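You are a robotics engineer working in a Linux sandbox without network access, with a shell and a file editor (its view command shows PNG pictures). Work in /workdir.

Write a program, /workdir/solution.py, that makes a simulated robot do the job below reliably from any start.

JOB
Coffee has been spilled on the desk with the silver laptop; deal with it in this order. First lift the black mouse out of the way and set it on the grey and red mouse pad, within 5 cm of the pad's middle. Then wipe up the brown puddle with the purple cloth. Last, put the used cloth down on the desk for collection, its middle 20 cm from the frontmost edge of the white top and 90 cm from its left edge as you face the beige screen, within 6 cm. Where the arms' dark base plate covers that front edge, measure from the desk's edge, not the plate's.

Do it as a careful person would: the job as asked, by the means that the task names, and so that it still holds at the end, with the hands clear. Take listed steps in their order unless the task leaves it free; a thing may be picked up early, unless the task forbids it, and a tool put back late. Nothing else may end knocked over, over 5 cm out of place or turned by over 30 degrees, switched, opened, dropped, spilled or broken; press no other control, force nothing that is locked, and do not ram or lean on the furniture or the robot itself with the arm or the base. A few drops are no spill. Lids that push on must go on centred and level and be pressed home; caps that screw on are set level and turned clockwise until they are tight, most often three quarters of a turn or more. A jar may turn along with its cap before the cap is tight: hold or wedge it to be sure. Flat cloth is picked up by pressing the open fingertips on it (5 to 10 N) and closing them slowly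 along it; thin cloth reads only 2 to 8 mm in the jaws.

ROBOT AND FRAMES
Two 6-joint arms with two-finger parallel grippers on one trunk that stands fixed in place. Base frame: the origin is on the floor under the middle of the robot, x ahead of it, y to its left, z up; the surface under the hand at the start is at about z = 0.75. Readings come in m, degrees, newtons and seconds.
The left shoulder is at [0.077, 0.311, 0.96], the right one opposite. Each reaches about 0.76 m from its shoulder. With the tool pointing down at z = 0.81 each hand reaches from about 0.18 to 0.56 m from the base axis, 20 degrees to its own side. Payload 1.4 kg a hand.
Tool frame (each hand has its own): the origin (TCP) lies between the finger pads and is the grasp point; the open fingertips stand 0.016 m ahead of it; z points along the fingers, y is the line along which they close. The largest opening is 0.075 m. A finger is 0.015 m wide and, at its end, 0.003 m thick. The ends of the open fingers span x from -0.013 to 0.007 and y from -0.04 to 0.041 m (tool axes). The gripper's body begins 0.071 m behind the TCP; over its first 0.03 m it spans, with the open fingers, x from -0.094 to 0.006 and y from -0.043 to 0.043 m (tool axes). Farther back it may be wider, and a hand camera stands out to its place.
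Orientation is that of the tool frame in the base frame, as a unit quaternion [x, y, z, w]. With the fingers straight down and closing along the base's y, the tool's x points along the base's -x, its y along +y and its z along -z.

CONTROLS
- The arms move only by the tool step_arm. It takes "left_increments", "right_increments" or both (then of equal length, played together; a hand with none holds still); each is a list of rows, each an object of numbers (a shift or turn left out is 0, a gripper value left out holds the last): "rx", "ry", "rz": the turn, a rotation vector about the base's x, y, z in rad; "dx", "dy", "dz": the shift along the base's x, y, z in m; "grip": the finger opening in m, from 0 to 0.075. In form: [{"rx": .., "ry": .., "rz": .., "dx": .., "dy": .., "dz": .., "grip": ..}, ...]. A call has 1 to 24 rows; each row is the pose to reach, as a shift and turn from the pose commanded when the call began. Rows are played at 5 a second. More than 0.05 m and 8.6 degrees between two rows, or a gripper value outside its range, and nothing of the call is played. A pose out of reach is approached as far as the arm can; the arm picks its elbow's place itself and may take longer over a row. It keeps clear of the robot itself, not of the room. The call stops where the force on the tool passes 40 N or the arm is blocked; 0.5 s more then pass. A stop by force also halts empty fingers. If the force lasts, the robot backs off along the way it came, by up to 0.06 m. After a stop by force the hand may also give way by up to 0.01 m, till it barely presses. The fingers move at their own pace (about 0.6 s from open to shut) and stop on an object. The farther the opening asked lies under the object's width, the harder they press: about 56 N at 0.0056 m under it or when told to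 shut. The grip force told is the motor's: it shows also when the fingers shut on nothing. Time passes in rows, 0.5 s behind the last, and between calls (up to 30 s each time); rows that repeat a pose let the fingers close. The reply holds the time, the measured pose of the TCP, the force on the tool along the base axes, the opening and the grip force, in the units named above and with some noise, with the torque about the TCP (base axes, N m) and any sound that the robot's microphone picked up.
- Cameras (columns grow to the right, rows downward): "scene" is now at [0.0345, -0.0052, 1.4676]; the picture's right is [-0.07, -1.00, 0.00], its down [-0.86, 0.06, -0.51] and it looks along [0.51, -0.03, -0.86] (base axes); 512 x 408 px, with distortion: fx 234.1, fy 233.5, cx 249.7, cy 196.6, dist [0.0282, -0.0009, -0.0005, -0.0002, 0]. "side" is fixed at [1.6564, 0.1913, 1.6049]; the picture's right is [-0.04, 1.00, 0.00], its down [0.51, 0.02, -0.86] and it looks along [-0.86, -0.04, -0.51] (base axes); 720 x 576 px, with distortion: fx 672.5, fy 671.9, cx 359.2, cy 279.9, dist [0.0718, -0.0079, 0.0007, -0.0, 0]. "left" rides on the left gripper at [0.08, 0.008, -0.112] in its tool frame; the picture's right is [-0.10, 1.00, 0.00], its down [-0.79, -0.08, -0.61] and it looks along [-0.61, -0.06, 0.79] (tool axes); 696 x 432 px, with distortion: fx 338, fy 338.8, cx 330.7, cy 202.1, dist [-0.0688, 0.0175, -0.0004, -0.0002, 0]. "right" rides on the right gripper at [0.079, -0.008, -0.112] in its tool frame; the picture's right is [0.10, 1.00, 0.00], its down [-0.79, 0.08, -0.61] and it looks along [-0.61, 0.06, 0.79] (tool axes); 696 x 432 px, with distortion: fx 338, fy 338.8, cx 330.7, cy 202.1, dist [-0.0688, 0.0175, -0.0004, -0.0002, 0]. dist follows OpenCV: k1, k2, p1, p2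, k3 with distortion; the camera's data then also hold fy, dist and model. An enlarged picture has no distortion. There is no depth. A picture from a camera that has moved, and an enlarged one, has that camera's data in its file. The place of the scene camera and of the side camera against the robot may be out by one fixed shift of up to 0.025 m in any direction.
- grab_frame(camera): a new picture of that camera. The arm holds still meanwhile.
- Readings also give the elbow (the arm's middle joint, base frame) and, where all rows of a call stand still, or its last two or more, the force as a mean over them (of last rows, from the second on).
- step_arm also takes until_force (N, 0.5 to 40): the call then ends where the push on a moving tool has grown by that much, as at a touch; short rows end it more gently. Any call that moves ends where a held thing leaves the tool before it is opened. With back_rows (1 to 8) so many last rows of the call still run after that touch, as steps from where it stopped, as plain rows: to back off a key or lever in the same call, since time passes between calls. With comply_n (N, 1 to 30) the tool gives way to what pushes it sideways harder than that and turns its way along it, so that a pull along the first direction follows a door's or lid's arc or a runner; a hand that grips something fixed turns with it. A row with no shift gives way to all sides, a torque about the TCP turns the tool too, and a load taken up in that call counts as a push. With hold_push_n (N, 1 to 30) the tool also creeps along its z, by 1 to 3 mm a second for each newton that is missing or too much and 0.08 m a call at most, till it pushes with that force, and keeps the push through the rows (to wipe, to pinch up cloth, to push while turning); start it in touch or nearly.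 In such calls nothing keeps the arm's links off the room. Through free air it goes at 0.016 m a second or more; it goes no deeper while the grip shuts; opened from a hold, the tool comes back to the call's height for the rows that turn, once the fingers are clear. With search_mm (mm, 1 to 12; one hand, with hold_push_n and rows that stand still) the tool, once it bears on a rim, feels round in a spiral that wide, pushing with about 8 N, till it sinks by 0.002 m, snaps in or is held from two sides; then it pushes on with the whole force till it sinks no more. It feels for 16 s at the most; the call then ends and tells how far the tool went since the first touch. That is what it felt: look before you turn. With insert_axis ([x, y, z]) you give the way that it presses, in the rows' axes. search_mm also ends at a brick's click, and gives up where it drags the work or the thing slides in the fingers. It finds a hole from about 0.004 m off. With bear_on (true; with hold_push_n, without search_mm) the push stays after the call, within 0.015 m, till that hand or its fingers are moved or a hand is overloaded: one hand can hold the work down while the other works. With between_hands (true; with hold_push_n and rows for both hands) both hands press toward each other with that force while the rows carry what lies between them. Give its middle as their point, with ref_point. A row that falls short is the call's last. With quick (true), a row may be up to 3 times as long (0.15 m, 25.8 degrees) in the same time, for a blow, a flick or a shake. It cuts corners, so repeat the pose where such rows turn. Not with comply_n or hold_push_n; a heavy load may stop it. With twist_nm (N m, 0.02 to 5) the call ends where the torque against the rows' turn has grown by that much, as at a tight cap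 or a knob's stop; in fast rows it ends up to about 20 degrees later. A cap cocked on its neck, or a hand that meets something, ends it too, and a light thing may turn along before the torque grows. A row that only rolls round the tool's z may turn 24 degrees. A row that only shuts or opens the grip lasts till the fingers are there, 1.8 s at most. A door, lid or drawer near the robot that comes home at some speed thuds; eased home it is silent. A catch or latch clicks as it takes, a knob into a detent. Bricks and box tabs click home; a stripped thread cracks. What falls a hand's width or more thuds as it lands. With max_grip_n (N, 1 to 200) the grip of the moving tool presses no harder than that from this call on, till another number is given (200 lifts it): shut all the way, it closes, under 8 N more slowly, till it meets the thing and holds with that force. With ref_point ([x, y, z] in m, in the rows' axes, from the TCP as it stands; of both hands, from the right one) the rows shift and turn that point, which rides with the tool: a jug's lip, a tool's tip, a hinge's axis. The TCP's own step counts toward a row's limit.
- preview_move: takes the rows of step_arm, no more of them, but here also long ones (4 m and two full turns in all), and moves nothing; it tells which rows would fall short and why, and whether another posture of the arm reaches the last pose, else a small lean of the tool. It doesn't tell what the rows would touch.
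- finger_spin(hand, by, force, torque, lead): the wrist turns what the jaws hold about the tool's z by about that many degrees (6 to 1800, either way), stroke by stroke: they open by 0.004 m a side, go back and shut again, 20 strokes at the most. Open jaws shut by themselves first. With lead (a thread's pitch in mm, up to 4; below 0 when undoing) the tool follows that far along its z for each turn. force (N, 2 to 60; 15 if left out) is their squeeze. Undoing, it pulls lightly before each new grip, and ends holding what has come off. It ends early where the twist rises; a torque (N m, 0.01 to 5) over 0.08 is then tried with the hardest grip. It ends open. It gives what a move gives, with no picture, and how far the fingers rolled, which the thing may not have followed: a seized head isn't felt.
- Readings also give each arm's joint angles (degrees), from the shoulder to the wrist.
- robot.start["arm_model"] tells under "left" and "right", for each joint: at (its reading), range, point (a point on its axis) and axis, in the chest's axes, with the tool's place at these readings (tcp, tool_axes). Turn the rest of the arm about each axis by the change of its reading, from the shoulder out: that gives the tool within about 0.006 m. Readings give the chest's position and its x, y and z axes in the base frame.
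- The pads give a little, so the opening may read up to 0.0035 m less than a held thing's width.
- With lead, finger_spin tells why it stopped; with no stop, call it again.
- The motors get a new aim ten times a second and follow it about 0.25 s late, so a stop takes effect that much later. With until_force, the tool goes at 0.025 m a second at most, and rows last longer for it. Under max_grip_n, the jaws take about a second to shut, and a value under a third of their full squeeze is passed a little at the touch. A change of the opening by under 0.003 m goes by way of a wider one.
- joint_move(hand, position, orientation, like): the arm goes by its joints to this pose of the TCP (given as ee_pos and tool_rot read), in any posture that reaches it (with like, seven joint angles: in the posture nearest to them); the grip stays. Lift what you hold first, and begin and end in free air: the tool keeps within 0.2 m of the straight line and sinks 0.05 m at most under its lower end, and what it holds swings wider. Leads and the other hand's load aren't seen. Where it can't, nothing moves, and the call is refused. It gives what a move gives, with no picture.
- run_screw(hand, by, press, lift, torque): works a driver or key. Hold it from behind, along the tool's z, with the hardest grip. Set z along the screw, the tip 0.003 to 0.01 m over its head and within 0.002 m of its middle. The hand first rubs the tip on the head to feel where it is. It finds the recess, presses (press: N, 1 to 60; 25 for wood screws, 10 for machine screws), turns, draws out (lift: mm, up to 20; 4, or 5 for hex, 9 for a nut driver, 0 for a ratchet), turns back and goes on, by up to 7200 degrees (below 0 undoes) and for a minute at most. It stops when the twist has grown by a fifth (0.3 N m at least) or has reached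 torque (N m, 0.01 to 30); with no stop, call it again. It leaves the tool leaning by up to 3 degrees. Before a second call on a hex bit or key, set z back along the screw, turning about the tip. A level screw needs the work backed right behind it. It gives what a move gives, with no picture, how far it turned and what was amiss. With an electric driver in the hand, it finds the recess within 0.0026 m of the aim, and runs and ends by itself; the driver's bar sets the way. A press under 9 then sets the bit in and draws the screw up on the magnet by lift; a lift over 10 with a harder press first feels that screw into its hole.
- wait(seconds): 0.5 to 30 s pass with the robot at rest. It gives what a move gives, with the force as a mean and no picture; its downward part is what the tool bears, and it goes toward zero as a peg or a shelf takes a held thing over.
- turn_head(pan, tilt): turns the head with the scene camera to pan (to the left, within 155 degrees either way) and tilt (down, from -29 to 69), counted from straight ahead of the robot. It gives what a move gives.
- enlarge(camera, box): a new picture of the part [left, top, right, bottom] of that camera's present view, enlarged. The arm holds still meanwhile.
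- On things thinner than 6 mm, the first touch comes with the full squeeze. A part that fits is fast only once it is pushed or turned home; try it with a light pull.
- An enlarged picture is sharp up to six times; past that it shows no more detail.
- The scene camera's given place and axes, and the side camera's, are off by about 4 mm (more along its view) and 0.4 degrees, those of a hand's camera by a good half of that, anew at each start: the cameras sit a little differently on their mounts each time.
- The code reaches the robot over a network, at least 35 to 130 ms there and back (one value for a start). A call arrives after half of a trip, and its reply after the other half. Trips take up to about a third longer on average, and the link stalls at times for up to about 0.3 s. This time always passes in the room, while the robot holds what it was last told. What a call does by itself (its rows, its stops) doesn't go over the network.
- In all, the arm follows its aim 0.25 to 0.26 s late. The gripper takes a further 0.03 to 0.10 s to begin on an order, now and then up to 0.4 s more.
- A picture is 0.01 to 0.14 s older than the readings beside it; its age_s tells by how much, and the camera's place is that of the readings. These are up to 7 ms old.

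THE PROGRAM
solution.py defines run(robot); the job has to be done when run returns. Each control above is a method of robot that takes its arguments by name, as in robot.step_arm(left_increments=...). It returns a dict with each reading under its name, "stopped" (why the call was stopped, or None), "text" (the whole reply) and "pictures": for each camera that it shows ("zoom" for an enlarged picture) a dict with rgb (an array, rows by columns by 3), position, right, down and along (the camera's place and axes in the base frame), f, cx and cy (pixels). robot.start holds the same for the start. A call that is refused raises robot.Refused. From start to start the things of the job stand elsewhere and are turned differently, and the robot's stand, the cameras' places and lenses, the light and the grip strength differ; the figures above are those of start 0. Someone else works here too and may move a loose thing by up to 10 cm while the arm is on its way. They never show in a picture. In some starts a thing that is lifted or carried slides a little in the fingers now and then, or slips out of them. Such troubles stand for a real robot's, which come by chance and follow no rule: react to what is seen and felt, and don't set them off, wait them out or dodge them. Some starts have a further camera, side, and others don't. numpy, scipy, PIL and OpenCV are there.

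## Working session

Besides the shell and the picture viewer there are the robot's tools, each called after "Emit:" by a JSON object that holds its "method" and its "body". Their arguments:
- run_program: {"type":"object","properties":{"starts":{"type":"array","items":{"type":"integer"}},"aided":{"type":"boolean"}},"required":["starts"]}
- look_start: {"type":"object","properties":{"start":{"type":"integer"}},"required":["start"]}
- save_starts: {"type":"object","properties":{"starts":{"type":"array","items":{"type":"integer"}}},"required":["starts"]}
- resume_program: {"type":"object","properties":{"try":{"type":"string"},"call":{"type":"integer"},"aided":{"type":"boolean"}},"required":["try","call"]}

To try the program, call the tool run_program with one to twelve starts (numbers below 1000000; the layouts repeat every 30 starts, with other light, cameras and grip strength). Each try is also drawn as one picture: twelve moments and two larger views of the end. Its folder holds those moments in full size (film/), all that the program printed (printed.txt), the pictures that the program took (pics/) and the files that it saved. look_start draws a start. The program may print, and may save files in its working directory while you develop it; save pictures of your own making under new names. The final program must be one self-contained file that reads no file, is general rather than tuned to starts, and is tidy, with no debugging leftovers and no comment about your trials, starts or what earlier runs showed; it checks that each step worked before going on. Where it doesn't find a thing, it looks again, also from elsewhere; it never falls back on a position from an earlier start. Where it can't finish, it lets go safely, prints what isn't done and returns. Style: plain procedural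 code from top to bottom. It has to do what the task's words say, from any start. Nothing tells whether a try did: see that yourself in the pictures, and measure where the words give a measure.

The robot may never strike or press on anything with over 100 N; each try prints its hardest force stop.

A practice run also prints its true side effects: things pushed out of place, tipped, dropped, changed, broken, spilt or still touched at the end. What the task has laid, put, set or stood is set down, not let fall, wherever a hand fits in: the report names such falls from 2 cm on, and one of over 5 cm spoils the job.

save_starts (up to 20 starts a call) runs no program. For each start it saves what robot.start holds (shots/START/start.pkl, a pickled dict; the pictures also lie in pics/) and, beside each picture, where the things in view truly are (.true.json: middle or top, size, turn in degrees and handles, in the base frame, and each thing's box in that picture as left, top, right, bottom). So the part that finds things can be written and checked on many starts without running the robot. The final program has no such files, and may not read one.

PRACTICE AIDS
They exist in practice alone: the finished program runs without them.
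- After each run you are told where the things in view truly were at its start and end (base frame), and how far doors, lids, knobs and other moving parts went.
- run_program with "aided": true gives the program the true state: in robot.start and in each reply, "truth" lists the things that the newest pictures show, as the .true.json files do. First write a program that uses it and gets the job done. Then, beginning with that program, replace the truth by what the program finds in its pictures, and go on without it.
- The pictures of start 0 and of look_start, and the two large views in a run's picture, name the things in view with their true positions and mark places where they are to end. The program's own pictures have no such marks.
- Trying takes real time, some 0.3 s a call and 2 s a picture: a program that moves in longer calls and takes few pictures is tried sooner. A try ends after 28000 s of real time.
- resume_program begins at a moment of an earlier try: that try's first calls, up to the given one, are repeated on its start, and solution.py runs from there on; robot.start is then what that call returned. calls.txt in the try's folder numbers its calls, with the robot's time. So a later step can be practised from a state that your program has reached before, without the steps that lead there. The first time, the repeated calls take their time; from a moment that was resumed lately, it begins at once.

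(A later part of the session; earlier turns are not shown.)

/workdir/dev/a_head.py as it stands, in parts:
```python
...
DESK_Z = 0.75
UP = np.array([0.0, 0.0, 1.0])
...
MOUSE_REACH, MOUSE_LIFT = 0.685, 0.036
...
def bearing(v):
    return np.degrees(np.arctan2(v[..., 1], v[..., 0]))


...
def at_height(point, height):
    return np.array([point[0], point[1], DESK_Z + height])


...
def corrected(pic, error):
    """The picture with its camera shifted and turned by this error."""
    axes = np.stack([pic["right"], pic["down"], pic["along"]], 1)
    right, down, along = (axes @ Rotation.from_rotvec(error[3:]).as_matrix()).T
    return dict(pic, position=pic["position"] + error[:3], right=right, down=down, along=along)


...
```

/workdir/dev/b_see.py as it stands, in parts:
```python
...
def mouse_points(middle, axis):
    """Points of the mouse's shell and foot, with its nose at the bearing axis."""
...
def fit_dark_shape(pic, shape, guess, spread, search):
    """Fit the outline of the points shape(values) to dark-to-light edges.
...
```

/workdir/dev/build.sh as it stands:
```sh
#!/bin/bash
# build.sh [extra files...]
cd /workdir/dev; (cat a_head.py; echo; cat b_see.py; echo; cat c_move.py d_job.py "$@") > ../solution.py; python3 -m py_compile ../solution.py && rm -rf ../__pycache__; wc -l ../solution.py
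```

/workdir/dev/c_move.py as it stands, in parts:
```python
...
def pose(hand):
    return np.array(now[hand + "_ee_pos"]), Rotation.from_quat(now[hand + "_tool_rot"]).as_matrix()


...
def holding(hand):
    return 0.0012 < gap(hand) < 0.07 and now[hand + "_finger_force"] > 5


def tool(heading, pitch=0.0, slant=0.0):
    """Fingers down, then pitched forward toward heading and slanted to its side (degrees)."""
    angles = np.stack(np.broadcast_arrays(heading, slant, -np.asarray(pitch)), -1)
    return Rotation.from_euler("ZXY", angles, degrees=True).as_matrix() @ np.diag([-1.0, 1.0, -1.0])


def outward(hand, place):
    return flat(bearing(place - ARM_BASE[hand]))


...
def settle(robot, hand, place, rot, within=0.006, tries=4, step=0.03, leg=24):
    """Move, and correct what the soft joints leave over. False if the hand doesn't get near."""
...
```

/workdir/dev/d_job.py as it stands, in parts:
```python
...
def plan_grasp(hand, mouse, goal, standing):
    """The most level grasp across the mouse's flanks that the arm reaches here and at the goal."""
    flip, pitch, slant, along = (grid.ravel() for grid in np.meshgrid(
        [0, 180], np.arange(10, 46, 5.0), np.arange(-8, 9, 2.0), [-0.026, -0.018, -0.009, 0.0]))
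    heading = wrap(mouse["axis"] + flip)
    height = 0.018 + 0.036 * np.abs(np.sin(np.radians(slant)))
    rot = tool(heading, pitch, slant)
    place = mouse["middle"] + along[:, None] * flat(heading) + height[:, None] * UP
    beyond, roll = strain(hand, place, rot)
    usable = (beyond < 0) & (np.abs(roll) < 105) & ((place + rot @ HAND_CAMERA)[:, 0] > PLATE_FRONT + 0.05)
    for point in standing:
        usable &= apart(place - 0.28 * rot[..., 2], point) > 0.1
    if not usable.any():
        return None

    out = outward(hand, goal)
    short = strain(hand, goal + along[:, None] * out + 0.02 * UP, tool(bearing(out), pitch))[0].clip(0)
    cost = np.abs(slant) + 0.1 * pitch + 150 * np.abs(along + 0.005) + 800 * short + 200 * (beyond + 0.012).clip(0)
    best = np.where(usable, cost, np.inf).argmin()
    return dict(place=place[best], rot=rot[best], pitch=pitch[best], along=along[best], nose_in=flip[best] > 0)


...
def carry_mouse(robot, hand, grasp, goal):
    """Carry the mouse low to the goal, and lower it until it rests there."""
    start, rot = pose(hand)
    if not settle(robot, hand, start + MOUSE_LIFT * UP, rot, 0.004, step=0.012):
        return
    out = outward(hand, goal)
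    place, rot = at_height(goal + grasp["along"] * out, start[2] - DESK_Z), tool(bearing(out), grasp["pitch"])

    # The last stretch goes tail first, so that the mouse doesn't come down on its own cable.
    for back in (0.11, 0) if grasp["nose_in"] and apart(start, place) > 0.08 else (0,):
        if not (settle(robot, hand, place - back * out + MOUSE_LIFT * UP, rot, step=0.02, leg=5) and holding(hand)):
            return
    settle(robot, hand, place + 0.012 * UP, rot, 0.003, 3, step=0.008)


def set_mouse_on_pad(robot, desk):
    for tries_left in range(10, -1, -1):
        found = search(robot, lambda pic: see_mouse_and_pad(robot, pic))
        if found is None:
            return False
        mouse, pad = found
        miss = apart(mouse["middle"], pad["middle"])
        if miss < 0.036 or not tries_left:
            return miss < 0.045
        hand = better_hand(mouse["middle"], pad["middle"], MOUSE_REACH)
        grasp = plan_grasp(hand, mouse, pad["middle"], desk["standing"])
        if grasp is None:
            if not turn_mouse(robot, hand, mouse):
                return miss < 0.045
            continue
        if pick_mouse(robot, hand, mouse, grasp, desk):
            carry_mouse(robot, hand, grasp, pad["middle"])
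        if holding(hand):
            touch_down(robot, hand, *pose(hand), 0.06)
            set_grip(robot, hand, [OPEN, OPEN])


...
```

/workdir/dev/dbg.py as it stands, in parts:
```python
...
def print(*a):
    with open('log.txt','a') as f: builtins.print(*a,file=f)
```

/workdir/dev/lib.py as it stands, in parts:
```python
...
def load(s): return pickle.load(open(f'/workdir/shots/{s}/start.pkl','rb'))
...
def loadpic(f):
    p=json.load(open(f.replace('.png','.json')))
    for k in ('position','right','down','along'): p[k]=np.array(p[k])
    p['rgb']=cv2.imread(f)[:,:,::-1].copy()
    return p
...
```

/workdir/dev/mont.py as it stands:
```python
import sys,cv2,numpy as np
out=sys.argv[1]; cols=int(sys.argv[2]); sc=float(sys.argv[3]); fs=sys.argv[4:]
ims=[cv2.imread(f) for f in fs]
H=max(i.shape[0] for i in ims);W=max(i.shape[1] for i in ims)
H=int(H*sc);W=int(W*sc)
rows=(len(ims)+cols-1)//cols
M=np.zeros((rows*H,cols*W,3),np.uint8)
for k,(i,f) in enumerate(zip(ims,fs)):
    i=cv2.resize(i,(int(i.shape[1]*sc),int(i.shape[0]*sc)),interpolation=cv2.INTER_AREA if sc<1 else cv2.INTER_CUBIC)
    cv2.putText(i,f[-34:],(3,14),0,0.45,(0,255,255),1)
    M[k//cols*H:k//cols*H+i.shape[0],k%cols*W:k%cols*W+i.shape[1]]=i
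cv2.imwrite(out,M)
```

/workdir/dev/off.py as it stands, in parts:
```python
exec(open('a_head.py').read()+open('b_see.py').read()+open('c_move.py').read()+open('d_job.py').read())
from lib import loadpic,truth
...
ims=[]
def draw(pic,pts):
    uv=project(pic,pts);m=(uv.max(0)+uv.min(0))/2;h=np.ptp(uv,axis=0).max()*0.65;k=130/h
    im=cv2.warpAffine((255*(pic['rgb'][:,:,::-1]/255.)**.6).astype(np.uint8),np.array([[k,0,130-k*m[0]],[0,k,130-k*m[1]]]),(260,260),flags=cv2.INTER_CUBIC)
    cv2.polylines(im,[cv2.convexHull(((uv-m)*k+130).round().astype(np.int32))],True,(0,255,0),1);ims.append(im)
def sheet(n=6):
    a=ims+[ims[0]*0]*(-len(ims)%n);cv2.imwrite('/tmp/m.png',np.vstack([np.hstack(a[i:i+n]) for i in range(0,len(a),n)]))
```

Emit:
{"method": "run_program", "body": {"starts": [90,68,78,67,70,44,49,120]}}

```text
start 90: the program ran to its end; ended at 71 s after 62 calls; force stops 0; side effects: none; picture: runs/010_start90/film.png
truly, at the start (base frame, m): mouse middle [0.6, 0.266, 0.768], turned 156.0 degrees; mouse pad middle [0.643, -0.054, 0.751], its own corners [[0.538, 0.073, 0.752], [0.538, -0.18, 0.752], [0.749, -0.18, 0.752], [0.749, 0.072, 0.752]], 100% lying open; purple cloth middle [0.672, -0.333, 0.757], its own corners [[0.772, -0.418, 0.752], [0.774, -0.413, 0.755], [0.773, -0.409, 0.759], [0.76, -0.418, 0.763]], 26% lying open; desk front strip top [0.296, 0.295, 0.75], turned -90.0 degrees; USB stick middle [0.5, 0.694, 0.754], turned 0.0 degrees; right mouse button middle [0.574, 0.243, 0.773], turned to -0.0 degrees (shut 0.0, open 2.0); surface cleaner bottle trigger middle [0.691, 0.721, 0.93], turned to -0.0 degrees (shut 0.0, open 20.0); scroll wheel middle [0.588, 0.238, 0.774], turned to 0.0 degrees (shut 0.0,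 open 360.0); left mouse button middle [0.599, 0.232, 0.774], turned to -0.0 degrees (shut 0.0, open 2.0); surface cleaner bottle middle [0.68, 0.75, 0.862], turned 110.0 degrees
truly, at the end (base frame, m): mouse middle [0.657, -0.054, 0.773], turned 61.0 degrees; mouse pad middle [0.643, -0.054, 0.751], its own corners [[0.538, 0.073, 0.752], [0.538, -0.18, 0.752], [0.749, -0.18, 0.752], [0.749, 0.072, 0.752]], 100% lying open; purple cloth middle [0.672, -0.333, 0.757], its own corners [[0.772, -0.418, 0.752], [0.774, -0.413, 0.755], [0.773, -0.409, 0.759], [0.76, -0.418, 0.763]], 26% lying open; desk front strip top [0.296, 0.295, 0.75], turned -90.0 degrees
truly, parts that move: right mouse button turns from 0 (shut) to 2 (open) degrees: -0 at the start, -0 to -0 on the way, -0 at the end; surface cleaner bottle trigger turns from 0 (shut) to 20 (open) degrees: -0 at the start, -0 to -0 on the way, -0 at the end; scroll wheel turns from 0 (shut) to 360 (open) degrees: 0 at the start, 0 to 0 on the way, 0 at the end; left mouse button turns from 0 (shut) to 2 (open) degrees: -0 at the start, -0 to -0 on the way, -0 at the end; laptop lid turns from 0 (shut) to 130 (open) degrees: -0 at the start, -0 to -0 on the way, -0 at the end
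variant 0.07 0.1 False
Not done: the coffee is not all wiped up, and the cloth may not be at the collection spot.

start 68: the program ran to its end; ended at 57 s after 48 calls; force stops 0; side effects: none; picture: runs/010_start68/film.png
truly, at the start (base frame, m): mouse middle [0.707, 0.368, 0.768], turned 113.0 degrees; mouse pad middle [0.593, -0.004, 0.751], its own corners [[0.488, 0.123, 0.752], [0.488, -0.13, 0.752], [0.699, -0.13, 0.752], [0.699, 0.122, 0.752]], 100% lying open; purple cloth middle [0.622, -0.283, 0.757], its own corners [[0.722, -0.368, 0.752], [0.724, -0.363, 0.755], [0.723, -0.359, 0.759], [0.71, -0.368, 0.763]], 26% lying open; desk front strip top [0.246, 0.345, 0.75], turned -90.0 degrees; USB stick middle [0.45, 0.744, 0.754], turned 0.0 degrees; surface cleaner bottle trigger middle [0.641, 0.771, 0.93], turned to -0.0 degrees (shut 0.0, open 20.0); surface cleaner bottle middle [0.63, 0.8, 0.862], turned 110.0 degrees; right mouse button middle [0.672, 0.369, 0.773], turned to -0.0 degrees (shut 0.0, open 2.0); scroll wheel middle [0.679, 0.356, 0.774], turned to 0.0 degrees (shut 0.0, open 360.0)
truly, at the end (base frame, m): mouse middle [0.598, 0.003, 0.773], turned 56.0 degrees; mouse pad middle [0.593, -0.004, 0.751], its own corners [[0.488, 0.123, 0.752], [0.488, -0.13, 0.752], [0.699, -0.13, 0.752], [0.699, 0.122, 0.752]], 100% lying open; purple cloth middle [0.622, -0.283, 0.757], its own corners [[0.722, -0.368, 0.752], [0.724, -0.363, 0.755], [0.723, -0.359, 0.759], [0.71, -0.368, 0.763]], 26% lying open; desk front strip top [0.246, 0.345, 0.75], turned -90.0 degrees
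truly, parts that move: surface cleaner bottle trigger turns from 0 (shut) to 20 (open) degrees: -0 at the start, -0 to -0 on the way, -0 at the end; right mouse button turns from 0 (shut) to 2 (open) degrees: -0 at the start, -0 to -0 on the way, -0 at the end; scroll wheel turns from 0 (shut) to 360 (open) degrees: 0 at the start, 0 to 0 on the way, -0 at the end; left mouse button turns from 0 (shut) to 2 (open) degrees: -0 at the start, -0 to -0 on the way, -0 at the end; laptop lid turns from 0 (shut) to 130 (open) degrees: -0 at the start, -0 to -0 on the way, -0 at the end
variant 0.14 0.1 True
Not done: the coffee is not all wiped up, and the cloth may not be at the collection spot.

start 78: the program ran to its end; ended at 72 s after 58 calls; force stops 0; side effects: none; picture: runs/010_start78/film.png
truly, at the start (base frame, m): mouse middle [0.642, 0.283, 0.768], turned 147.0 degrees; mouse pad middle [0.593, -0.054, 0.751], its own corners [[0.488, 0.073, 0.752], [0.488, -0.18, 0.752], [0.699, -0.18, 0.752], [0.699, 0.072, 0.752]], 100% lying open; purple cloth middle [0.622, -0.333, 0.757], its own corners [[0.722, -0.418, 0.752], [0.724, -0.413, 0.755], [0.723, -0.409, 0.759], [0.71, -0.418, 0.763]], 26% lying open; desk front strip top [0.246, 0.295, 0.75], turned -90.0 degrees; USB stick middle [0.45, 0.694, 0.754], turned 0.0 degrees; surface cleaner bottle trigger middle [0.641, 0.721, 0.93], turned to -0.0 degrees (shut 0.0, open 20.0); surface cleaner bottle middle [0.63, 0.75, 0.862], turned 110.0 degrees; right mouse button middle [0.613, 0.264, 0.773], turned to -0.0 degrees (shut 0.0, open 2.0); scroll wheel middle [0.625, 0.257, 0.774], turned to 0.0 degrees (shut 0.0, open 360.0); left mouse button middle [0.636, 0.249,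 0.774], turned to -0.0 degrees (shut 0.0, open 2.0)
truly, at the end (base frame, m): mouse middle [0.603, -0.042, 0.773], turned 54.0 degrees; mouse pad middle [0.593, -0.054, 0.751], its own corners [[0.488, 0.073, 0.752], [0.488, -0.18, 0.752], [0.699, -0.18, 0.752], [0.699, 0.072, 0.752]], 100% lying open; purple cloth middle [0.622, -0.333, 0.757], its own corners [[0.722, -0.418, 0.752], [0.724, -0.413, 0.755], [0.723, -0.409, 0.759], [0.71, -0.418, 0.763]], 26% lying open; desk front strip top [0.246, 0.295, 0.75], turned -90.0 degrees; USB stick middle [0.45, 0.694, 0.754], turned 0.0 degrees
truly, parts that move: surface cleaner bottle trigger turns from 0 (shut) to 20 (open) degrees: -0 at the start, -0 to -0 on the way, -0 at the end; right mouse button turns from 0 (shut) to 2 (open) degrees: -0 at the start, -0 to -0 on the way, -0 at the end; scroll wheel turns from 0 (shut) to 360 (open) degrees: 0 at the start, 0 to 0 on the way, 0 at the end; left mouse button turns from 0 (shut) to 2 (open) degrees: -0 at the start, -0 to -0 on the way, -0 at the end; laptop lid turns from 0 (shut) to 130 (open) degrees: -0 at the start, -0 to -0 on the way, -0 at the end
variant 0.1 0.03 False
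Not done: the coffee is not all wiped up, and the cloth may not be at the collection spot.

start 67: the program ran to its end; ended at 57 s after 48 calls; force stops 0; side effects: none; picture: runs/010_start67/film.png
truly, at the start (base frame, m): mouse middle [0.677, 0.354, 0.768], turned 140.0 degrees; mouse pad middle [0.643, -0.054, 0.751], its own corners [[0.538, 0.073, 0.752], [0.538, -0.18, 0.752], [0.749, -0.18, 0.752], [0.749, 0.072, 0.752]], 100% lying open; purple cloth middle [0.672, -0.333, 0.757], its own corners [[0.772, -0.418, 0.752], [0.774, -0.413, 0.755], [0.773, -0.409, 0.759], [0.76, -0.418, 0.763]], 26% lying open; desk front strip top [0.296, 0.295, 0.75], turned -90.0 degrees; USB stick middle [0.5, 0.694, 0.754], turned 0.0 degrees; surface cleaner bottle trigger middle [0.691, 0.721, 0.93], turned to -0.0 degrees (shut 0.0, open 20.0); right mouse button middle [0.646, 0.339, 0.773], turned to -0.0 degrees (shut 0.0, open 2.0); scroll wheel middle [0.657, 0.33, 0.774], turned to 0.0 degrees (shut 0.0, open 360.0); surface cleaner bottle middle [0.68, 0.75, 0.862], turned 110.0 degrees; left mouse button middle [0.667, 0.321, 0.774], turned to -0.0 degrees (shut 0.0, open 2.0)
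truly, at the end (base frame, m): mouse middle [0.656, -0.062, 0.772], turned 57.0 degrees; mouse pad middle [0.643, -0.054, 0.751], its own corners [[0.538, 0.073, 0.752], [0.538, -0.18, 0.752], [0.749, -0.18, 0.752], [0.749, 0.072, 0.752]], 100% lying open; purple cloth middle [0.672, -0.333, 0.757], its own corners [[0.772, -0.418, 0.752], [0.774, -0.413, 0.755], [0.773, -0.409, 0.759], [0.76, -0.418, 0.763]], 26% lying open; desk front strip top [0.296, 0.295, 0.75], turned -90.0 degrees
truly, parts that move: surface cleaner bottle trigger turns from 0 (shut) to 20 (open) degrees: -0 at the start, -0 to -0 on the way, -0 at the end; right mouse button turns from 0 (shut) to 2 (open) degrees: -0 at the start, -0 to -0 on the way, -0 at the end; scroll wheel turns from 0 (shut) to 360 (open) degrees: 0 at the start, 0 to 0 on the way, -0 at the end; left mouse button turns from 0 (shut) to 2 (open) degrees: -0 at the start, -0 to -0 on the way, -0 at the end; laptop lid turns from 0 (shut) to 130 (open) degrees: -0 at the start, -0 to -0 on the way, -0 at the end
variant 0.1 0.03 False
Not done: the coffee is not all wiped up, and the cloth may not be at the collection spot.

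start 70: the program ran to its end; ended at 69 s after 58 calls; force stops 0; side effects: none; picture: runs/010_start70/film.png
truly, at the start (base frame, m): mouse middle [0.534, 0.309, 0.768], turned 175.0 degrees; mouse pad middle [0.593, -0.054, 0.751], its own corners [[0.488, 0.073, 0.752], [0.488, -0.18, 0.752], [0.699, -0.18, 0.752], [0.699, 0.072, 0.752]], 100% lying open; purple cloth middle [0.622, -0.333, 0.757], its own corners [[0.722, -0.418, 0.752], [0.724, -0.413, 0.755], [0.723, -0.409, 0.759], [0.71, -0.418, 0.763]], 26% lying open; desk front strip top [0.246, 0.295, 0.75], turned -90.0 degrees; USB stick middle [0.45, 0.694, 0.754], turned 0.0 degrees; right mouse button middle [0.516, 0.279, 0.773], turned to -0.0 degrees (shut 0.0, open 2.0); scroll wheel middle [0.531, 0.278, 0.774], turned to 0.0 degrees (shut 0.0, open 360.0); left mouse button middle [0.544, 0.276, 0.774], turned to -0.0 degrees (shut 0.0, open 2.0)
truly, at the end (base frame, m): mouse middle [0.603, -0.055, 0.772], turned 57.0 degrees; mouse pad middle [0.593, -0.054, 0.751], its own corners [[0.488, 0.073, 0.752], [0.488, -0.18, 0.752], [0.699, -0.18, 0.752], [0.699, 0.072, 0.752]], 100% lying open; purple cloth middle [0.622, -0.333, 0.757], its own corners [[0.722, -0.418, 0.752], [0.724, -0.413, 0.755], [0.723, -0.409, 0.759], [0.71, -0.418, 0.763]], 26% lying open; desk front strip top [0.246, 0.295, 0.75], turned -90.0 degrees; USB stick middle [0.45, 0.694, 0.754], turned 0.0 degrees
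truly, parts that move: right mouse button turns from 0 (shut) to 2 (open) degrees: -0 at the start, -0 to -0 on the way, -0 at the end; scroll wheel turns from 0 (shut) to 360 (open) degrees: 0 at the start, 0 to 0 on the way, 0 at the end; left mouse button turns from 0 (shut) to 2 (open) degrees: -0 at the start, -0 to -0 on the way, -0 at the end; laptop lid turns from 0 (shut) to 130 (open) degrees: -0 at the start, -0 to -0 on the way, -0 at the end
variant 0.07 0.1 False
Not done: the coffee is not all wiped up, and the cloth may not be at the collection spot.

start 44: the program ran to its end; ended at 62 s after 54 calls; force stops 0; side effects: none; picture: runs/010_start44/film.png
truly, at the start (base frame, m): mouse middle [0.493, 0.281, 0.768], turned 143.0 degrees; mouse pad middle [0.593, -0.054, 0.751], its own corners [[0.488, 0.073, 0.752], [0.488, -0.18, 0.752], [0.699, -0.18, 0.752], [0.699, 0.072, 0.752]], 100% lying open; purple cloth middle [0.622, -0.333, 0.757], its own corners [[0.722, -0.418, 0.752], [0.724, -0.413, 0.755], [0.723, -0.409, 0.759], [0.71, -0.418, 0.763]], 26% lying open; desk front strip top [0.246, 0.295, 0.75], turned -90.0 degrees; right mouse button middle [0.462, 0.265, 0.773], turned to -0.0 degrees (shut 0.0, open 2.0); scroll wheel middle [0.475, 0.256, 0.774], turned to 0.0 degrees (shut 0.0, open 360.0); left mouse button middle [0.485, 0.248, 0.774], turned to -0.0 degrees (shut 0.0, open 2.0); USB stick middle [0.45, 0.694, 0.754], turned 0.0 degrees
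truly, at the end (base frame, m): mouse middle [0.6, -0.054, 0.773], turned 59.0 degrees; mouse pad middle [0.593, -0.054, 0.751], its own corners [[0.488, 0.073, 0.752], [0.488, -0.18, 0.752], [0.699, -0.18, 0.752], [0.699, 0.072, 0.752]], 100% lying open; purple cloth middle [0.622, -0.333, 0.757], its own corners [[0.722, -0.418, 0.752], [0.724, -0.413, 0.755], [0.723, -0.409, 0.759], [0.71, -0.418, 0.763]], 26% lying open; desk front strip top [0.246, 0.295, 0.75], turned -90.0 degrees; USB stick middle [0.45, 0.694, 0.754], turned 0.0 degrees
truly, parts that move: right mouse button turns from 0 (shut) to 2 (open) degrees: -0 at the start, -0 to -0 on the way, -0 at the end; scroll wheel turns from 0 (shut) to 360 (open) degrees: 0 at the start, 0 to 0 on the way, 0 at the end; left mouse button turns from 0 (shut) to 2 (open) degrees: -0 at the start, -0 to -0 on the way, -0 at the end; laptop lid turns from 0 (shut) to 130 (open) degrees: -0 at the start, -0 to -0 on the way, -0 at the end
variant 0.14 0.03 True
Not done: the coffee is not all wiped up, and the cloth may not be at the collection spot.

start 49: the program ran to its end; ended at 61 s after 48 calls; force stops 0; side effects: none; picture: runs/010_start49/film.png
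truly, at the start (base frame, m): mouse middle [0.638, 0.324, 0.768], turned 158.0 degrees; mouse pad middle [0.643, -0.054, 0.751], its own corners [[0.538, 0.073, 0.752], [0.538, -0.18, 0.752], [0.749, -0.18, 0.752], [0.749, 0.072, 0.752]], 100% lying open; purple cloth middle [0.672, -0.333, 0.757], its own corners [[0.772, -0.418, 0.752], [0.774, -0.413, 0.755], [0.773, -0.409, 0.759], [0.76, -0.418, 0.763]], 26% lying open; desk front strip top [0.296, 0.295, 0.75], turned -90.0 degrees; USB stick middle [0.5, 0.694, 0.754], turned 0.0 degrees
truly, at the end (base frame, m): mouse middle [0.648, -0.05, 0.772], turned 60.0 degrees; mouse pad middle [0.643, -0.054, 0.751], its own corners [[0.538, 0.073, 0.752], [0.538, -0.18, 0.752], [0.749, -0.18, 0.752], [0.749, 0.072, 0.752]], 100% lying open; purple cloth middle [0.672, -0.333, 0.757], its own corners [[0.772, -0.418, 0.752], [0.774, -0.413, 0.755], [0.773, -0.409, 0.759], [0.76, -0.418, 0.763]], 26% lying open; desk front strip top [0.296, 0.295, 0.75], turned -90.0 degrees
truly, parts that move: right mouse button turns from 0 (shut) to 2 (open) degrees: -0 at the start, -0 to -0 on the way, -0 at the end; scroll wheel turns from 0 (shut) to 360 (open) degrees: 0 at the start, 0 to 0 on the way, 0 at the end; left mouse button turns from 0 (shut) to 2 (open) degrees: -0 at the start, -0 to -0 on the way, -0 at the end; laptop lid turns from 0 (shut) to 130 (open) degrees: -0 at the start, -0 to -0 on the way, -0 at the end; surface cleaner bottle trigger turns from 0 (shut) to 20 (open) degrees: -0 at the start, -0 to -0 on the way, -0 at the end
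variant 0.07 0.1 True
Not done: the coffee is not all wiped up, and the cloth may not be at the collection spot.

start 120: the program ran to its end; ended at 73 s after 59 calls; force stops 0; side effects: none; picture: runs/010_start120/film.png
truly, at the start (base frame, m): mouse middle [0.6, 0.266, 0.768], turned 156.0 degrees; mouse pad middle [0.643, -0.054, 0.751], its own corners [[0.538, 0.073, 0.752], [0.538, -0.18, 0.752], [0.749, -0.18, 0.752], [0.749, 0.072, 0.752]], 100% lying open; purple cloth middle [0.672, -0.333, 0.757], its own corners [[0.772, -0.418, 0.752], [0.774, -0.413, 0.755], [0.773, -0.409, 0.759], [0.76, -0.418, 0.763]], 26% lying open; desk front strip top [0.296, 0.295, 0.75], turned -90.0 degrees; USB stick middle [0.5, 0.694, 0.754], turned 0.0 degrees; right mouse button middle [0.574, 0.243, 0.773], turned to -0.0 degrees (shut 0.0, open 2.0); surface cleaner bottle trigger middle [0.691, 0.721, 0.93], turned to -0.0 degrees (shut 0.0, open 20.0); scroll wheel middle [0.588, 0.238, 0.774], turned to 0.0 degrees (shut 0.0, open 360.0); left mouse button middle [0.599, 0.232, 0.774], turned to -0.0 degrees (shut 0.0, open 2.0); surface cleaner bottle middle [0.68, 0.75, 0.862], turned 110.0 degrees
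truly, at the end (base frame, m): mouse middle [0.653, -0.053, 0.772], turned 60.0 degrees; mouse pad middle [0.643, -0.054, 0.751], its own corners [[0.538, 0.073, 0.752], [0.538, -0.18, 0.752], [0.749, -0.18, 0.752], [0.749, 0.072, 0.752]], 100% lying open; purple cloth middle [0.672, -0.333, 0.757], its own corners [[0.772, -0.418, 0.752], [0.774, -0.413, 0.755], [0.773, -0.409, 0.759], [0.76, -0.418, 0.763]], 26% lying open; desk front strip top [0.296, 0.295, 0.75], turned -90.0 degrees
truly, parts that move: right mouse button turns from 0 (shut) to 2 (open) degrees: -0 at the start, -0 to -0 on the way, -0 at the end; surface cleaner bottle trigger turns from 0 (shut) to 20 (open) degrees: -0 at the start, -0 to -0 on the way, -0 at the end; scroll wheel turns from 0 (shut) to 360 (open) degrees: 0 at the start, 0 to 0 on the way, -0 at the end; left mouse button turns from 0 (shut) to 2 (open) degrees: -0 at the start, -0 to -0 on the way, -0 at the end; laptop lid turns from 0 (shut) to 130 (open) degrees: -0 at the start, -0 to -0 on the way, -0 at the end
variant 0.14 0.03 False
Not done: the coffee is not all wiped up, and the cloth may not be at the collection spot.
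```

```bash
cd /workdir; grep -h "plan_grasp" runs/009_start*/log.txt | cut -c1-200; ls runs/009_start*/log.txt; for s in 90 68 78 67 70 44 49 120; do ls runs/010_start$s/pics/*zoom.png | tail -2 | head -1; done > /tmp/l; python3 dev/mont.py /tmp/m.png 4 0.6 $(cat /tmp/l); grep -h "fit_dark_shape\|find_mouse " runs/010_start90/log.txt runs/010_start78/log.txt | cut -c1-160
```

```text
  = plan_grasp {'place': [0.5523, 0.2743, 0.768], 'pitch': 45.0, 'along': -0.026, 'nose_in': np.False_} 0.0s
  = plan_grasp {'place': [0.6986, 0.3636, 0.768], 'pitch': 45.0, 'along': -0.009, 'nose_in': np.False_} 0.0s
  = plan_grasp {'place': [0.6338, 0.2012, 0.768], 'pitch': 45.0, 'along': -0.009, 'nose_in': np.True_} 0.0s
  = plan_grasp {'place': [0.6378, 0.275, 0.768], 'pitch': 45.0, 'along': -0.009, 'nose_in': np.False_} 0.0s
  = plan_grasp {'place': [0.5857, 0.2477, 0.768], 'pitch': 45.0, 'along': -0.018, 'nose_in': np.True_} 0.0s
  = plan_grasp None 0.0s
  = plan_grasp {'place': [0.6621, 0.0519, 0.768], 'pitch': 45.0, 'along': -0.026, 'nose_in': np.True_} 0.0s
runs/009_start31/log.txt
runs/009_start38/log.txt
runs/009_start42/log.txt
runs/009_start48/log.txt
runs/009_start60/log.txt
runs/009_start64/log.txt
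  = fit_dark_shape [[0.6009, 0.2651, 65.8957], 0.7639] 0.0s
  = fit_dark_shape [[0.6022, 0.2673, 245.4394], 0.6944] 0.0s
  = find_mouse {'middle': [0.6009, 0.2651, 0.75], 'axis': 65.8957, 'share': 0.7639} 0.1s
  = fit_dark_shape [[-0.0003, 0.0048, -0.004, -0.1023], 0.5972] 0.1s
  = fit_dark_shape [[0.002, 0.0068, -0.0049, -1.5244], 0.5278] 0.1s
  = fit_dark_shape [[0.6532, -0.0519, 146.2588], 0.3056] 0.0s
  = fit_dark_shape [[0.6599, -0.0532, 329.7932], 0.4583] 0.0s
  = find_mouse None 0.1s
  = fit_dark_shape [[0.6487, -0.0547, 149.8319], 0.375] 0.0s
  = fit_dark_shape [[0.6523, -0.0514, 329.4961], 0.5278] 0.0s
  = find_mouse {'middle': [0.6523, -0.0514, 0.75], 'axis': -30.5039, 'share': 0.5278} 0.1s
  = fit_dark_shape [[0.6437, 0.2816, 56.6074], 0.75] 0.0s
  = fit_dark_shape [[0.6453, 0.2834, 236.5477], 0.6944] 0.0s
  = find_mouse {'middle': [0.6437, 0.2816, 0.75], 'axis': 56.6074, 'share': 0.75} 0.1s
  = fit_dark_shape [[-0.0097, 0.0058, -0.0102, 1.0102], 0.4583] 0.1s
  = fit_dark_shape [[-0.0079, 0.0027, -0.0103, 0.2947], 0.3611] 0.1s
  = fit_dark_shape [[0.6437, 0.2815, 56.8454], 0.7083] 0.0s
  = fit_dark_shape [[0.6453, 0.2835, 236.6363], 0.7083] 0.0s
  = find_mouse {'middle': [0.6437, 0.2815, 0.75], 'axis': 56.8454, 'share': 0.7083} 0.1s
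  = fit_dark_shape [[-0.0088, 0.0059, -0.0102, 0.423], 0.4722] 0.1s
  = fit_dark_shape [[-0.0019, 0.0058, -0.0112, 1.0922], 0.5417] 0.1s
  = fit_dark_shape [[0.6052, -0.043, 146.0131], 0.5694] 0.0s
  = fit_dark_shape [[0.605, -0.0435, 324.0596], 0.5139] 0.0s
  = find_mouse {'middle': [0.6052, -0.043, 0.75], 'axis': 146.0131, 'share': 0.5694} 0.1s
```

View /tmp/m.png

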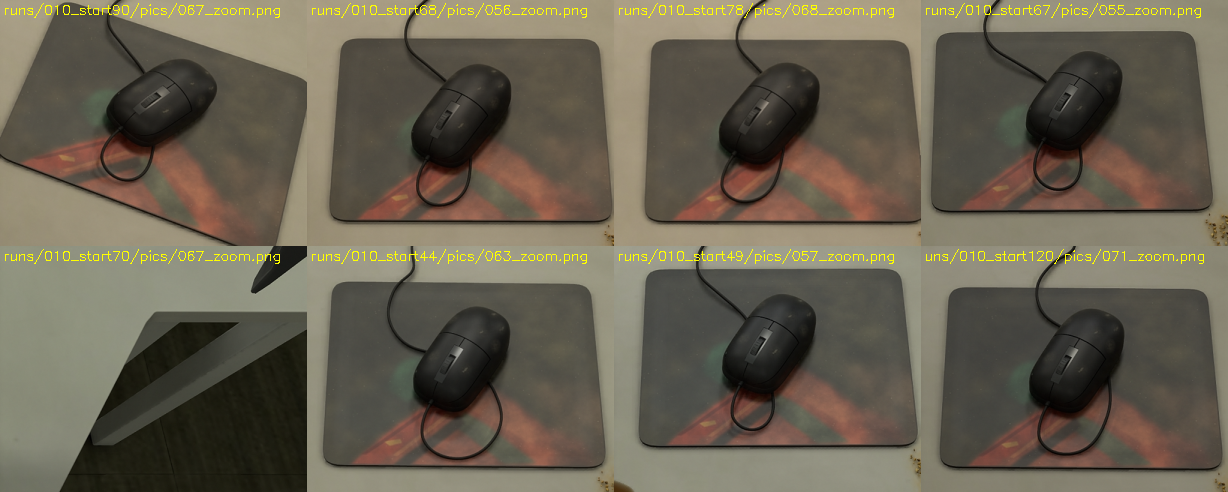

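```bash
cd /workdir/dev; python3 - <<'E'
s=open('d_job.py').read()
s=s.replace(''', along=along[best], nose_in=flip[best] > 0)''',''', along=along[best])''')
a=s.index("    start, rot = pose(hand)\n    if not settle(robot, hand, start + MOUSE_LIFT"); b=s.index("def set_mouse_on_pad")
s=s[:a]+'''    start, rot = pose(hand)
    if settle(robot, hand, start + MOUSE_LIFT * UP, rot, 0.004, step=0.012):
        out = outward(hand, goal)
        place, rot = at_height(goal + grasp["along"] * out, start[2] - DESK_Z), tool(bearing(out), grasp["pitch"])
        if settle(robot, hand, place + MOUSE_LIFT * UP, rot, step=0.02, leg=5) and holding(hand):
            settle(robot, hand, place + 0.012 * UP, rot, 0.003, 3, step=0.008)


'''+s[b:]
open('d_job.py','w').write(s)
E
./build.sh; cat off.py; cd ..; for d in runs/00[789]_* runs/010_*; do echo $d; grep -h "fit_dark_shape\|find_mouse None\|find_hand_shift None" $d/log.txt | sed 's/  = fit_dark_shape //; s/ [0-9.]*s$//' | python3 -c "
import sys,ast
o=[]
for l in sys.stdin:
    if 'None' in l: o.append('NONE');continue
    v,s=ast.literal_eval(l.strip())
    o.append((f'H{s:.2f}(z{v[2]*1000:.0f})' if len(v)==4 else f'({v[0]:.2f},{v[1]:.2f}){s:.2f}'))
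print('  ',' '.join(o))"; done
```

```text
968 ../solution.py
exec(open('a_head.py').read()+open('b_see.py').read()+open('c_move.py').read()+open('d_job.py').read())
from lib import loadpic,truth
import glob,time
np.set_printoptions(precision=1,suppress=True,linewidth=200)
def fake(pose_l,pose_r):
    from reach import ik
    for h,(p,R) in (('left',pose_l),('right',pose_r)):
        L,q=ik(h,p,R);now[h+'_ee_pos']=p;now[h+'_tool_rot']=Rotation.from_matrix(R).as_quat()
        now[h+'_elbow']=ARM_BASE[h]+flat(q[0])*(.02+.264*np.sin(np.radians(q[1])))+UP*(.96+.264*np.cos(np.radians(q[1])))
    return arm_points()
PK={h:(ARM_BASE[h]+.22*flat(a)+UP,tool(a)) for h,a in(('left',28),('right',-28))}
def handpose(pic):
    A=np.stack([pic['right'],pic['down'],pic['along']],1)@np.array([[-.1,.995,0],[-.787,-.079,-.612],[-.609,-.061,.791]])
    return pic['position']-A@[.08,.008,-.112],A
ims=[]
def draw(pic,pts):
    uv=project(pic,pts);m=(uv.max(0)+uv.min(0))/2;h=np.ptp(uv,axis=0).max()*0.65;k=130/h
    im=cv2.warpAffine((255*(pic['rgb'][:,:,::-1]/255.)**.6).astype(np.uint8),np.array([[k,0,130-k*m[0]],[0,k,130-k*m[1]]]),(260,260),flags=cv2.INTER_CUBIC)
    cv2.polylines(im,[cv2.convexHull(((uv-m)*k+130).round().astype(np.int32))],True,(0,255,0),1);ims.append(im)
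def sheet(n=6):
    a=ims+[ims[0]*0]*(-len(ims)%n);cv2.imwrite('/tmp/m.png',np.vstack([np.hstack(a[i:i+n]) for i in range(0,len(a),n)]))
runs/007_start30
   (0.60,0.26)0.76 (0.60,0.27)0.75 (-0.01,-0.00)0.68 (-0.01,-0.00)0.65 (0.65,-0.05)0.75 (0.65,-0.05)0.60
runs/007_start34
   (0.69,0.06)0.78 (0.69,0.06)0.76 (0.68,0.04)0.76 (0.68,0.04)0.83 (-0.00,0.00)0.68 (-0.00,0.00)0.51 (0.60,-0.11)0.78 (0.60,-0.11)0.72
runs/007_start35
   (0.69,0.16)0.64 (0.69,0.16)0.86 (0.69,0.18)0.69 (0.69,0.18)0.86 (-0.00,0.00)0.76 (0.00,0.00)0.56 (0.60,-0.11)0.67 (0.60,-0.10)0.78
runs/007_start36
   (0.62,0.42)0.81 (0.62,0.43)0.67 (0.01,0.00)0.83 (0.01,-0.00)0.82 (0.65,-0.01)0.19 (0.65,-0.02)0.21 NONE (0.65,-0.01)0.22 (0.65,-0.01)0.25 NONE (0.66,-0.01)0.61 (0.66,-0.01)0.65
runs/007_start37
   (0.67,0.35)0.71 (0.67,0.35)0.92 (-0.01,-0.00)0.75 (-0.01,-0.00)0.76 (0.64,-0.06)0.83 (0.64,-0.06)0.61
runs/007_start45
   (0.61,0.35)0.74 (0.61,0.35)0.83 (0.61,0.35)0.74 (0.61,0.35)0.82 (0.61,0.35)0.75 (0.61,0.35)0.81 (0.61,0.35)0.75 (0.61,0.35)0.82 (0.61,0.35)0.75 (0.61,0.35)0.83 (0.61,0.35)0.76 (0.61,0.35)0.82 (0.61,0.35)0.72 (0.61,0.35)0.81 (-0.00,-0.00)0.81 (0.61,0.35)0.76 (0.61,0.35)0.83 (0.61,0.35)0.75 (0.61,0.35)0.83 (0.61,0.35)0.75 (0.61,0.35)0.83 (0.61,0.35)0.71 (0.61,0.35)0.83
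runs/008_start40
   (0.53,0.31)0.85 (0.53,0.31)0.82 H0.61(z3) H0.58(z-1) (0.60,-0.06)0.76 (0.60,-0.06)0.56
runs/008_start45
   (0.61,0.35)0.75 (0.61,0.35)0.85 H0.79(z2) H0.65(z3) (0.61,0.00)0.56 (0.61,0.00)0.72
runs/008_start47
   (0.60,0.23)0.82 (0.60,0.24)0.62 H0.79(z3) H0.78(z3) (0.61,-0.06)0.61 (0.61,-0.06)0.65
runs/009_start31
   (0.56,0.25)0.69 (0.56,0.25)0.85 H0.76(z-2) H0.79(z-2) (0.64,-0.10)0.67 (0.64,-0.09)0.58 (0.64,-0.10)0.61 (0.64,-0.09)0.65
runs/009_start38
   (0.71,0.37)0.68 (0.71,0.37)0.74 H0.58(z-3) H0.46(z-4) (0.60,0.00)0.56 (0.60,0.00)0.62 (0.60,0.00)0.56 (0.60,0.00)0.62
runs/009_start42
   (0.64,0.19)0.72 (0.64,0.20)0.71 H0.69(z-8) H0.67(z-8) (0.60,-0.10)0.69 (0.60,-0.10)0.61 (0.60,-0.10)0.68 (0.60,-0.10)0.62
runs/009_start48
   (0.64,0.28)0.74 (0.64,0.28)0.71 H0.65(z-6) H0.54(z-11) (0.61,-0.05)0.64 (0.61,-0.04)0.57 (0.61,-0.05)0.65 (0.61,-0.04)0.54
runs/009_start60
   (0.59,0.26)0.78 (0.59,0.26)0.92 H0.76(z-2) H0.71(z-2) (0.63,-0.05)0.62 (0.63,-0.05)0.56 (0.63,-0.05)0.64 (0.63,-0.05)0.54
runs/009_start64
   (0.69,0.06)0.76 (0.69,0.06)0.76 (0.68,0.04)0.81 (0.68,0.04)0.79 H0.74(z-1) H0.74(z-0) (0.60,-0.11)0.81 (0.60,-0.11)0.74 (0.60,-0.11)0.85 (0.60,-0.11)0.72
runs/010_start120
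   (0.60,0.26)0.78 (0.60,0.27)0.71 H0.62(z1) H0.56(z-3) (0.66,-0.06)0.57 (0.65,-0.05)0.43
runs/010_start44
   (0.49,0.28)0.71 (0.49,0.28)0.72 H0.68(z2) H0.67(z1) (0.61,-0.06)0.61 (0.60,-0.06)0.54
runs/010_start49
   (0.63,0.32)0.81 (0.63,0.32)0.92 H0.69(z-1) H0.71(z-1) (0.65,-0.05)0.78 (0.64,-0.05)0.43
runs/010_start67
   (0.68,0.35)0.74 (0.68,0.35)0.74 H0.67(z1) H0.50(z-2) (0.66,-0.06)0.58 (0.66,-0.06)0.57
runs/010_start68
   (0.70,0.37)0.86 (0.70,0.36)0.60 H0.69(z-2) H0.58(z-7) (0.60,0.00)0.69 (0.60,0.00)0.58
runs/010_start70
   (0.53,0.31)0.83 (0.53,0.31)0.83 (0.30,-0.45)0.29 (0.30,-0.44)0.15 NONE H0.67(z4) H0.58(z-1) (0.58,-0.06)0.22 (0.60,-0.05)0.54 (0.30,-0.45)0.29 (0.31,-0.43)0.24 NONE
runs/010_start78
   (0.64,0.28)0.75 (0.65,0.28)0.69 H0.46(z-10) H0.36(z-10) NONE (0.64,0.28)0.71 (0.65,0.28)0.71 H0.47(z-10) H0.54(z-11) (0.61,-0.04)0.57 (0.60,-0.04)0.51
runs/010_start90
   (0.60,0.27)0.76 (0.60,0.27)0.69 H0.60(z-4) H0.53(z-5) (0.65,-0.05)0.31 (0.66,-0.05)0.46 NONE (0.65,-0.05)0.38 (0.65,-0.05)0.53
```

```bash
cd /workdir/dev; cat lib.py | head -40; ls ../runs/007_start36/pics | grep png | tr '\n' ' '; echo; ls ../runs/010_start90/pics | grep png | tr '\n' ' '; echo; ls ../runs/010_start78/pics | grep png | tr '\n' ' '; echo; cat ../runs/010_start90/pics/067_zoom.json; grep -h "find_head_error" ../runs/0*/log.txt | head -30 | cut -c1-120; sed -n '/find_mouse_roughly/p' ../runs/007_start36/log.txt ../runs/010_start90/log.txt | cut -c1-200
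```

```text
import numpy as np, cv2, pickle, json, glob
from scipy.spatial.transform import Rotation as Rot
def load(s): return pickle.load(open(f'/workdir/shots/{s}/start.pkl','rb'))
def truth(s):
    T={}
    for f in glob.glob(f'/workdir/shots/{s}/pics/*.true.json'):
        for t in json.load(open(f))['things']: T[t['name']]=t
    return T
def loadpic(f):
    p=json.load(open(f.replace('.png','.json')))
    for k in ('position','right','down','along'): p[k]=np.array(p[k])
    p['rgb']=cv2.imread(f)[:,:,::-1].copy()
    return p
def project(pic,P):
    d=np.asarray(P,float)-pic['position']
    z=d@pic['along']; zz=np.maximum(z,1e-3)
    x=d@pic['right']/zz; y=d@pic['down']/zz
    r2=x*x+y*y
    if pic.get('dist') is not None:
        k1,k2,p1,p2,k3=pic['dist']
        g=1+r2*(k1+r2*(k2+r2*k3))
        x,y=x*g+2*p1*x*y+p2*(r2+2*x*x), y*g+p1*(r2+2*y*y)+2*p2*x*y
    uv=np.stack([pic['f']*x+pic['cx'],pic.get('fy',pic['f'])*y+pic['cy']],-1)
    uv[(z<0.01)|(r2>6)]=-1e4
    return uv
def ortho(pic,x0,x1,y0,y1,res,z=0.75):
    xs=np.arange(x1,x0,-res); ys=np.arange(y1,y0,-res)
    X,Y=np.meshgrid(xs,ys,indexing='ij')
    uv=project(pic,np.stack([X,Y,np.full_like(X,z)],-1)).astype(np.float32)
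    return cv2.remap(pic['rgb'],uv[...,0],uv[...,1],cv2.INTER_LINEAR),X,Y
000_left.png 000_right.png 000_scene.png 000_side.png 005_scene.png 006_scene.png 007_zoom.png 011_scene.png 012_scene.png 016_scene.png 017_zoom.png 018_zoom.png 022_left.png 025_left.png 049_zoom.png 058_zoom.png 059_zoom.png 064_scene.png 065_zoom.png 066_zoom.png 068_scene.png 069_zoom.png 070_zoom.png 072_scene.png 075_zoom.png 
000_left.png 000_right.png 000_scene.png 000_side.png 004_scene.png 005_scene.png 006_zoom.png 010_scene.png 011_scene.png 015_scene.png 016_zoom.png 017_zoom.png 020_left.png 024_left.png 060_zoom.png 061_zoom.png 065_scene.png 066_zoom.png 067_zoom.png 069_scene.png 072_zoom.png 
000_left.png 000_right.png 000_scene.png 000_side.png 004_scene.png 005_scene.png 006_zoom.png 010_scene.png 011_scene.png 015_scene.png 016_zoom.png 017_zoom.png 020_left.png 023_left.png 027_zoom.png 028_zoom.png 032_left.png 034_left.png 067_zoom.png 068_zoom.png 069_zoom.png 
{"position": [0.029, 0.0351, 1.4696], "right": [0.4239, -0.9057, 0.0], "down": [-0.7683, -0.3595, -0.5296], "along": [0.4797, 0.2245, -0.8482], "f": 1492.5, "cx": -296.0, "cy": 305.9, "age_s": 0.024}  = find_head_error [-0.0038, 0.0018, -0.0157, -0.0007, 0.0009, -0.0002] 0.0s
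  = find_head_error [-0.0057, -0.003, -0.0186, -0.0024, 0.0023, -0.0006] 0.0s
  = find_head_error [-0.001, 0.0059, -0.0037, -0.0008, 0.0004, -0.0044] 0.0s
  = find_head_error [-0.0159, -0.0052, 0.001, -0.0004, -0.0014, -0.0026] 0.0s
  = find_head_error [-0.0058, -0.0074, -0.0112, 0.0005, 0.0029, 0.0045] 0.0s
  = find_head_error [-0.0043, 0.0042, -0.0077, -0.0012, -0.0024, 0.0025] 0.0s
  = find_head_error [-0.0127, -0.0051, -0.007, 0.0008, -0.0005, -0.0008] 0.1s
  = find_head_error [-0.0041, 0.0038, -0.0078, -0.0015, -0.0029, 0.0025] 0.0s
  = find_head_error [-0.0063, 0.0011, -0.0048, -0.0001, -0.0035, 0.003] 0.0s
  = find_head_error [-0.0074, -0.0069, -0.0062, -0.0007, -0.0012, -0.0047] 0.1s
  = find_head_error [0.0004, -0.0093, -0.0146, -0.0013, 0.0005, -0.0003] 0.0s
  = find_head_error [-0.0021, 0.0048, -0.0138, 0.0005, -0.0028, 0.0022] 0.1s
  = find_head_error [-0.0048, 0.0003, -0.0058, 0.001, 0.0013, 0.007] 0.0s
  = find_head_error [0.009, 0.0022, -0.003, 0.0015, 0.0029, 0.0048] 0.0s
  = find_head_error [-0.002, 0.0068, 0.0022, -0.0003, 0.0009, -0.0054] 0.0s
  = find_head_error [0.0054, -0.0081, -0.0111, 0.0013, -0.0015, -0.0072] 0.1s
  = find_head_error [-0.0104, -0.0163, -0.0032, -0.0013, 0.0066, -0.001] 0.0s
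  = find_head_error [0.0038, -0.0084, -0.0083, 0.0013, 0.0041, 0.0043] 0.0s
  = find_head_error [-0.0039, 0.0111, -0.0102, -0.0007, -0.0003, 0.0041] 0.0s
  = find_head_error [-0.0045, 0.0087, -0.013, -0.0006, -0.0023, -0.0047] 0.0s
  = find_head_error [-0.0018, 0.0054, -0.0018, 0.0002, 0.0005, -0.0] 0.0s
  = find_head_error [-0.0138, 0.0015, -0.0123, 0.0011, 0.0006, 0.0] 0.0s
  = find_head_error [0.0033, -0.0098, -0.0084, 0.0007, 0.0048, -0.0005] 0.0s
  = find_mouse_roughly [{'middle': [0.6198, 0.4233, 0.75], 'axis': 72.1242}] 0.2s
  = find_mouse_roughly [{'middle': [0.639, -0.008, 0.75], 'axis': 142.3072}] 0.2s
  = find_mouse_roughly [{'middle': [0.636, -0.005, 0.75], 'axis': 142.1172}] 0.2s
  = find_mouse_roughly [{'middle': [0.6427, -0.0112, 0.75], 'axis': 143.3818}] 0.2s
  = find_mouse_roughly [{'middle': [0.5972, 0.2632, 0.75], 'axis': 59.8728}] 0.2s
  = find_mouse_roughly [{'middle': [0.6404, -0.0562, 0.75], 'axis': 142.1398}] 0.2s
  = find_mouse_roughly [{'middle': [0.6382, -0.0568, 0.75], 'axis': 141.5824}] 0.2s
```

```bash
cd /workdir/dev; cat > ds.py <<'E'
from off import *
import ast,re,json,os
def parse(l): return ast.literal_eval(re.sub(r' [0-9.]*s$','',l.strip()).split(' ',2)[2].replace('np.False_','False').replace('np.True_','True'))
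def closeups(pat='../runs/0*'):
    out=[]
    for d in sorted(glob.glob(pat)):
        if not os.path.exists(d+'/log.txt') or int(d.split('/')[-1][:3])<7 or '007_start45' in d: continue
        L=open(d+'/log.txt').read().split('\n')
        err=np.array([parse(l) for l in L if 'find_head_error [' in l][0])
        roughs=[r for l in L if 'find_mouse_roughly' in l for r in parse(l)[:3]]
        Z=[f for f in sorted(glob.glob(d+'/pics/*zoom.png'))]
        i=0
        for r in roughs:
            r=dict(middle=np.array(r['middle']),axis=r['axis'])
            while i<len(Z):
                j=json.load(open(Z[i].replace('png','json')));i+=1
                dep=(r['middle']-j['position'])@np.array(j['along'])
                if abs(256/j['f']*dep-0.15)<0.015:
                    out.append((Z[i-1][8:].replace('/pics',''),corrected(loadpic(Z[i-1]),err),r));break
    return out
E
cat > t10.py <<'E'
from ds import *
import off
for n,pic,r in closeups():
    if r['middle'][1]>0.02: continue
    fits=[fit_dark_shape(pic,lambda v:mouse_points(at_height(v,0),v[2]),np.r_[r['middle'][:2],r['axis']+f],np.array([.02,.02,30]),.1) for f in(0,180)]
    v,s=max(fits,key=lambda f:f[1])
    if s<0.63:
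        draw(pic,mouse_points(at_height(v,0),v[2]));cv2.putText(ims[-1],f'{n[:13]} {s:.2f}',(2,14),0,.5,(0,255,255))
sheet(6)
E
python3 t10.py
```

```text
(no output)
```

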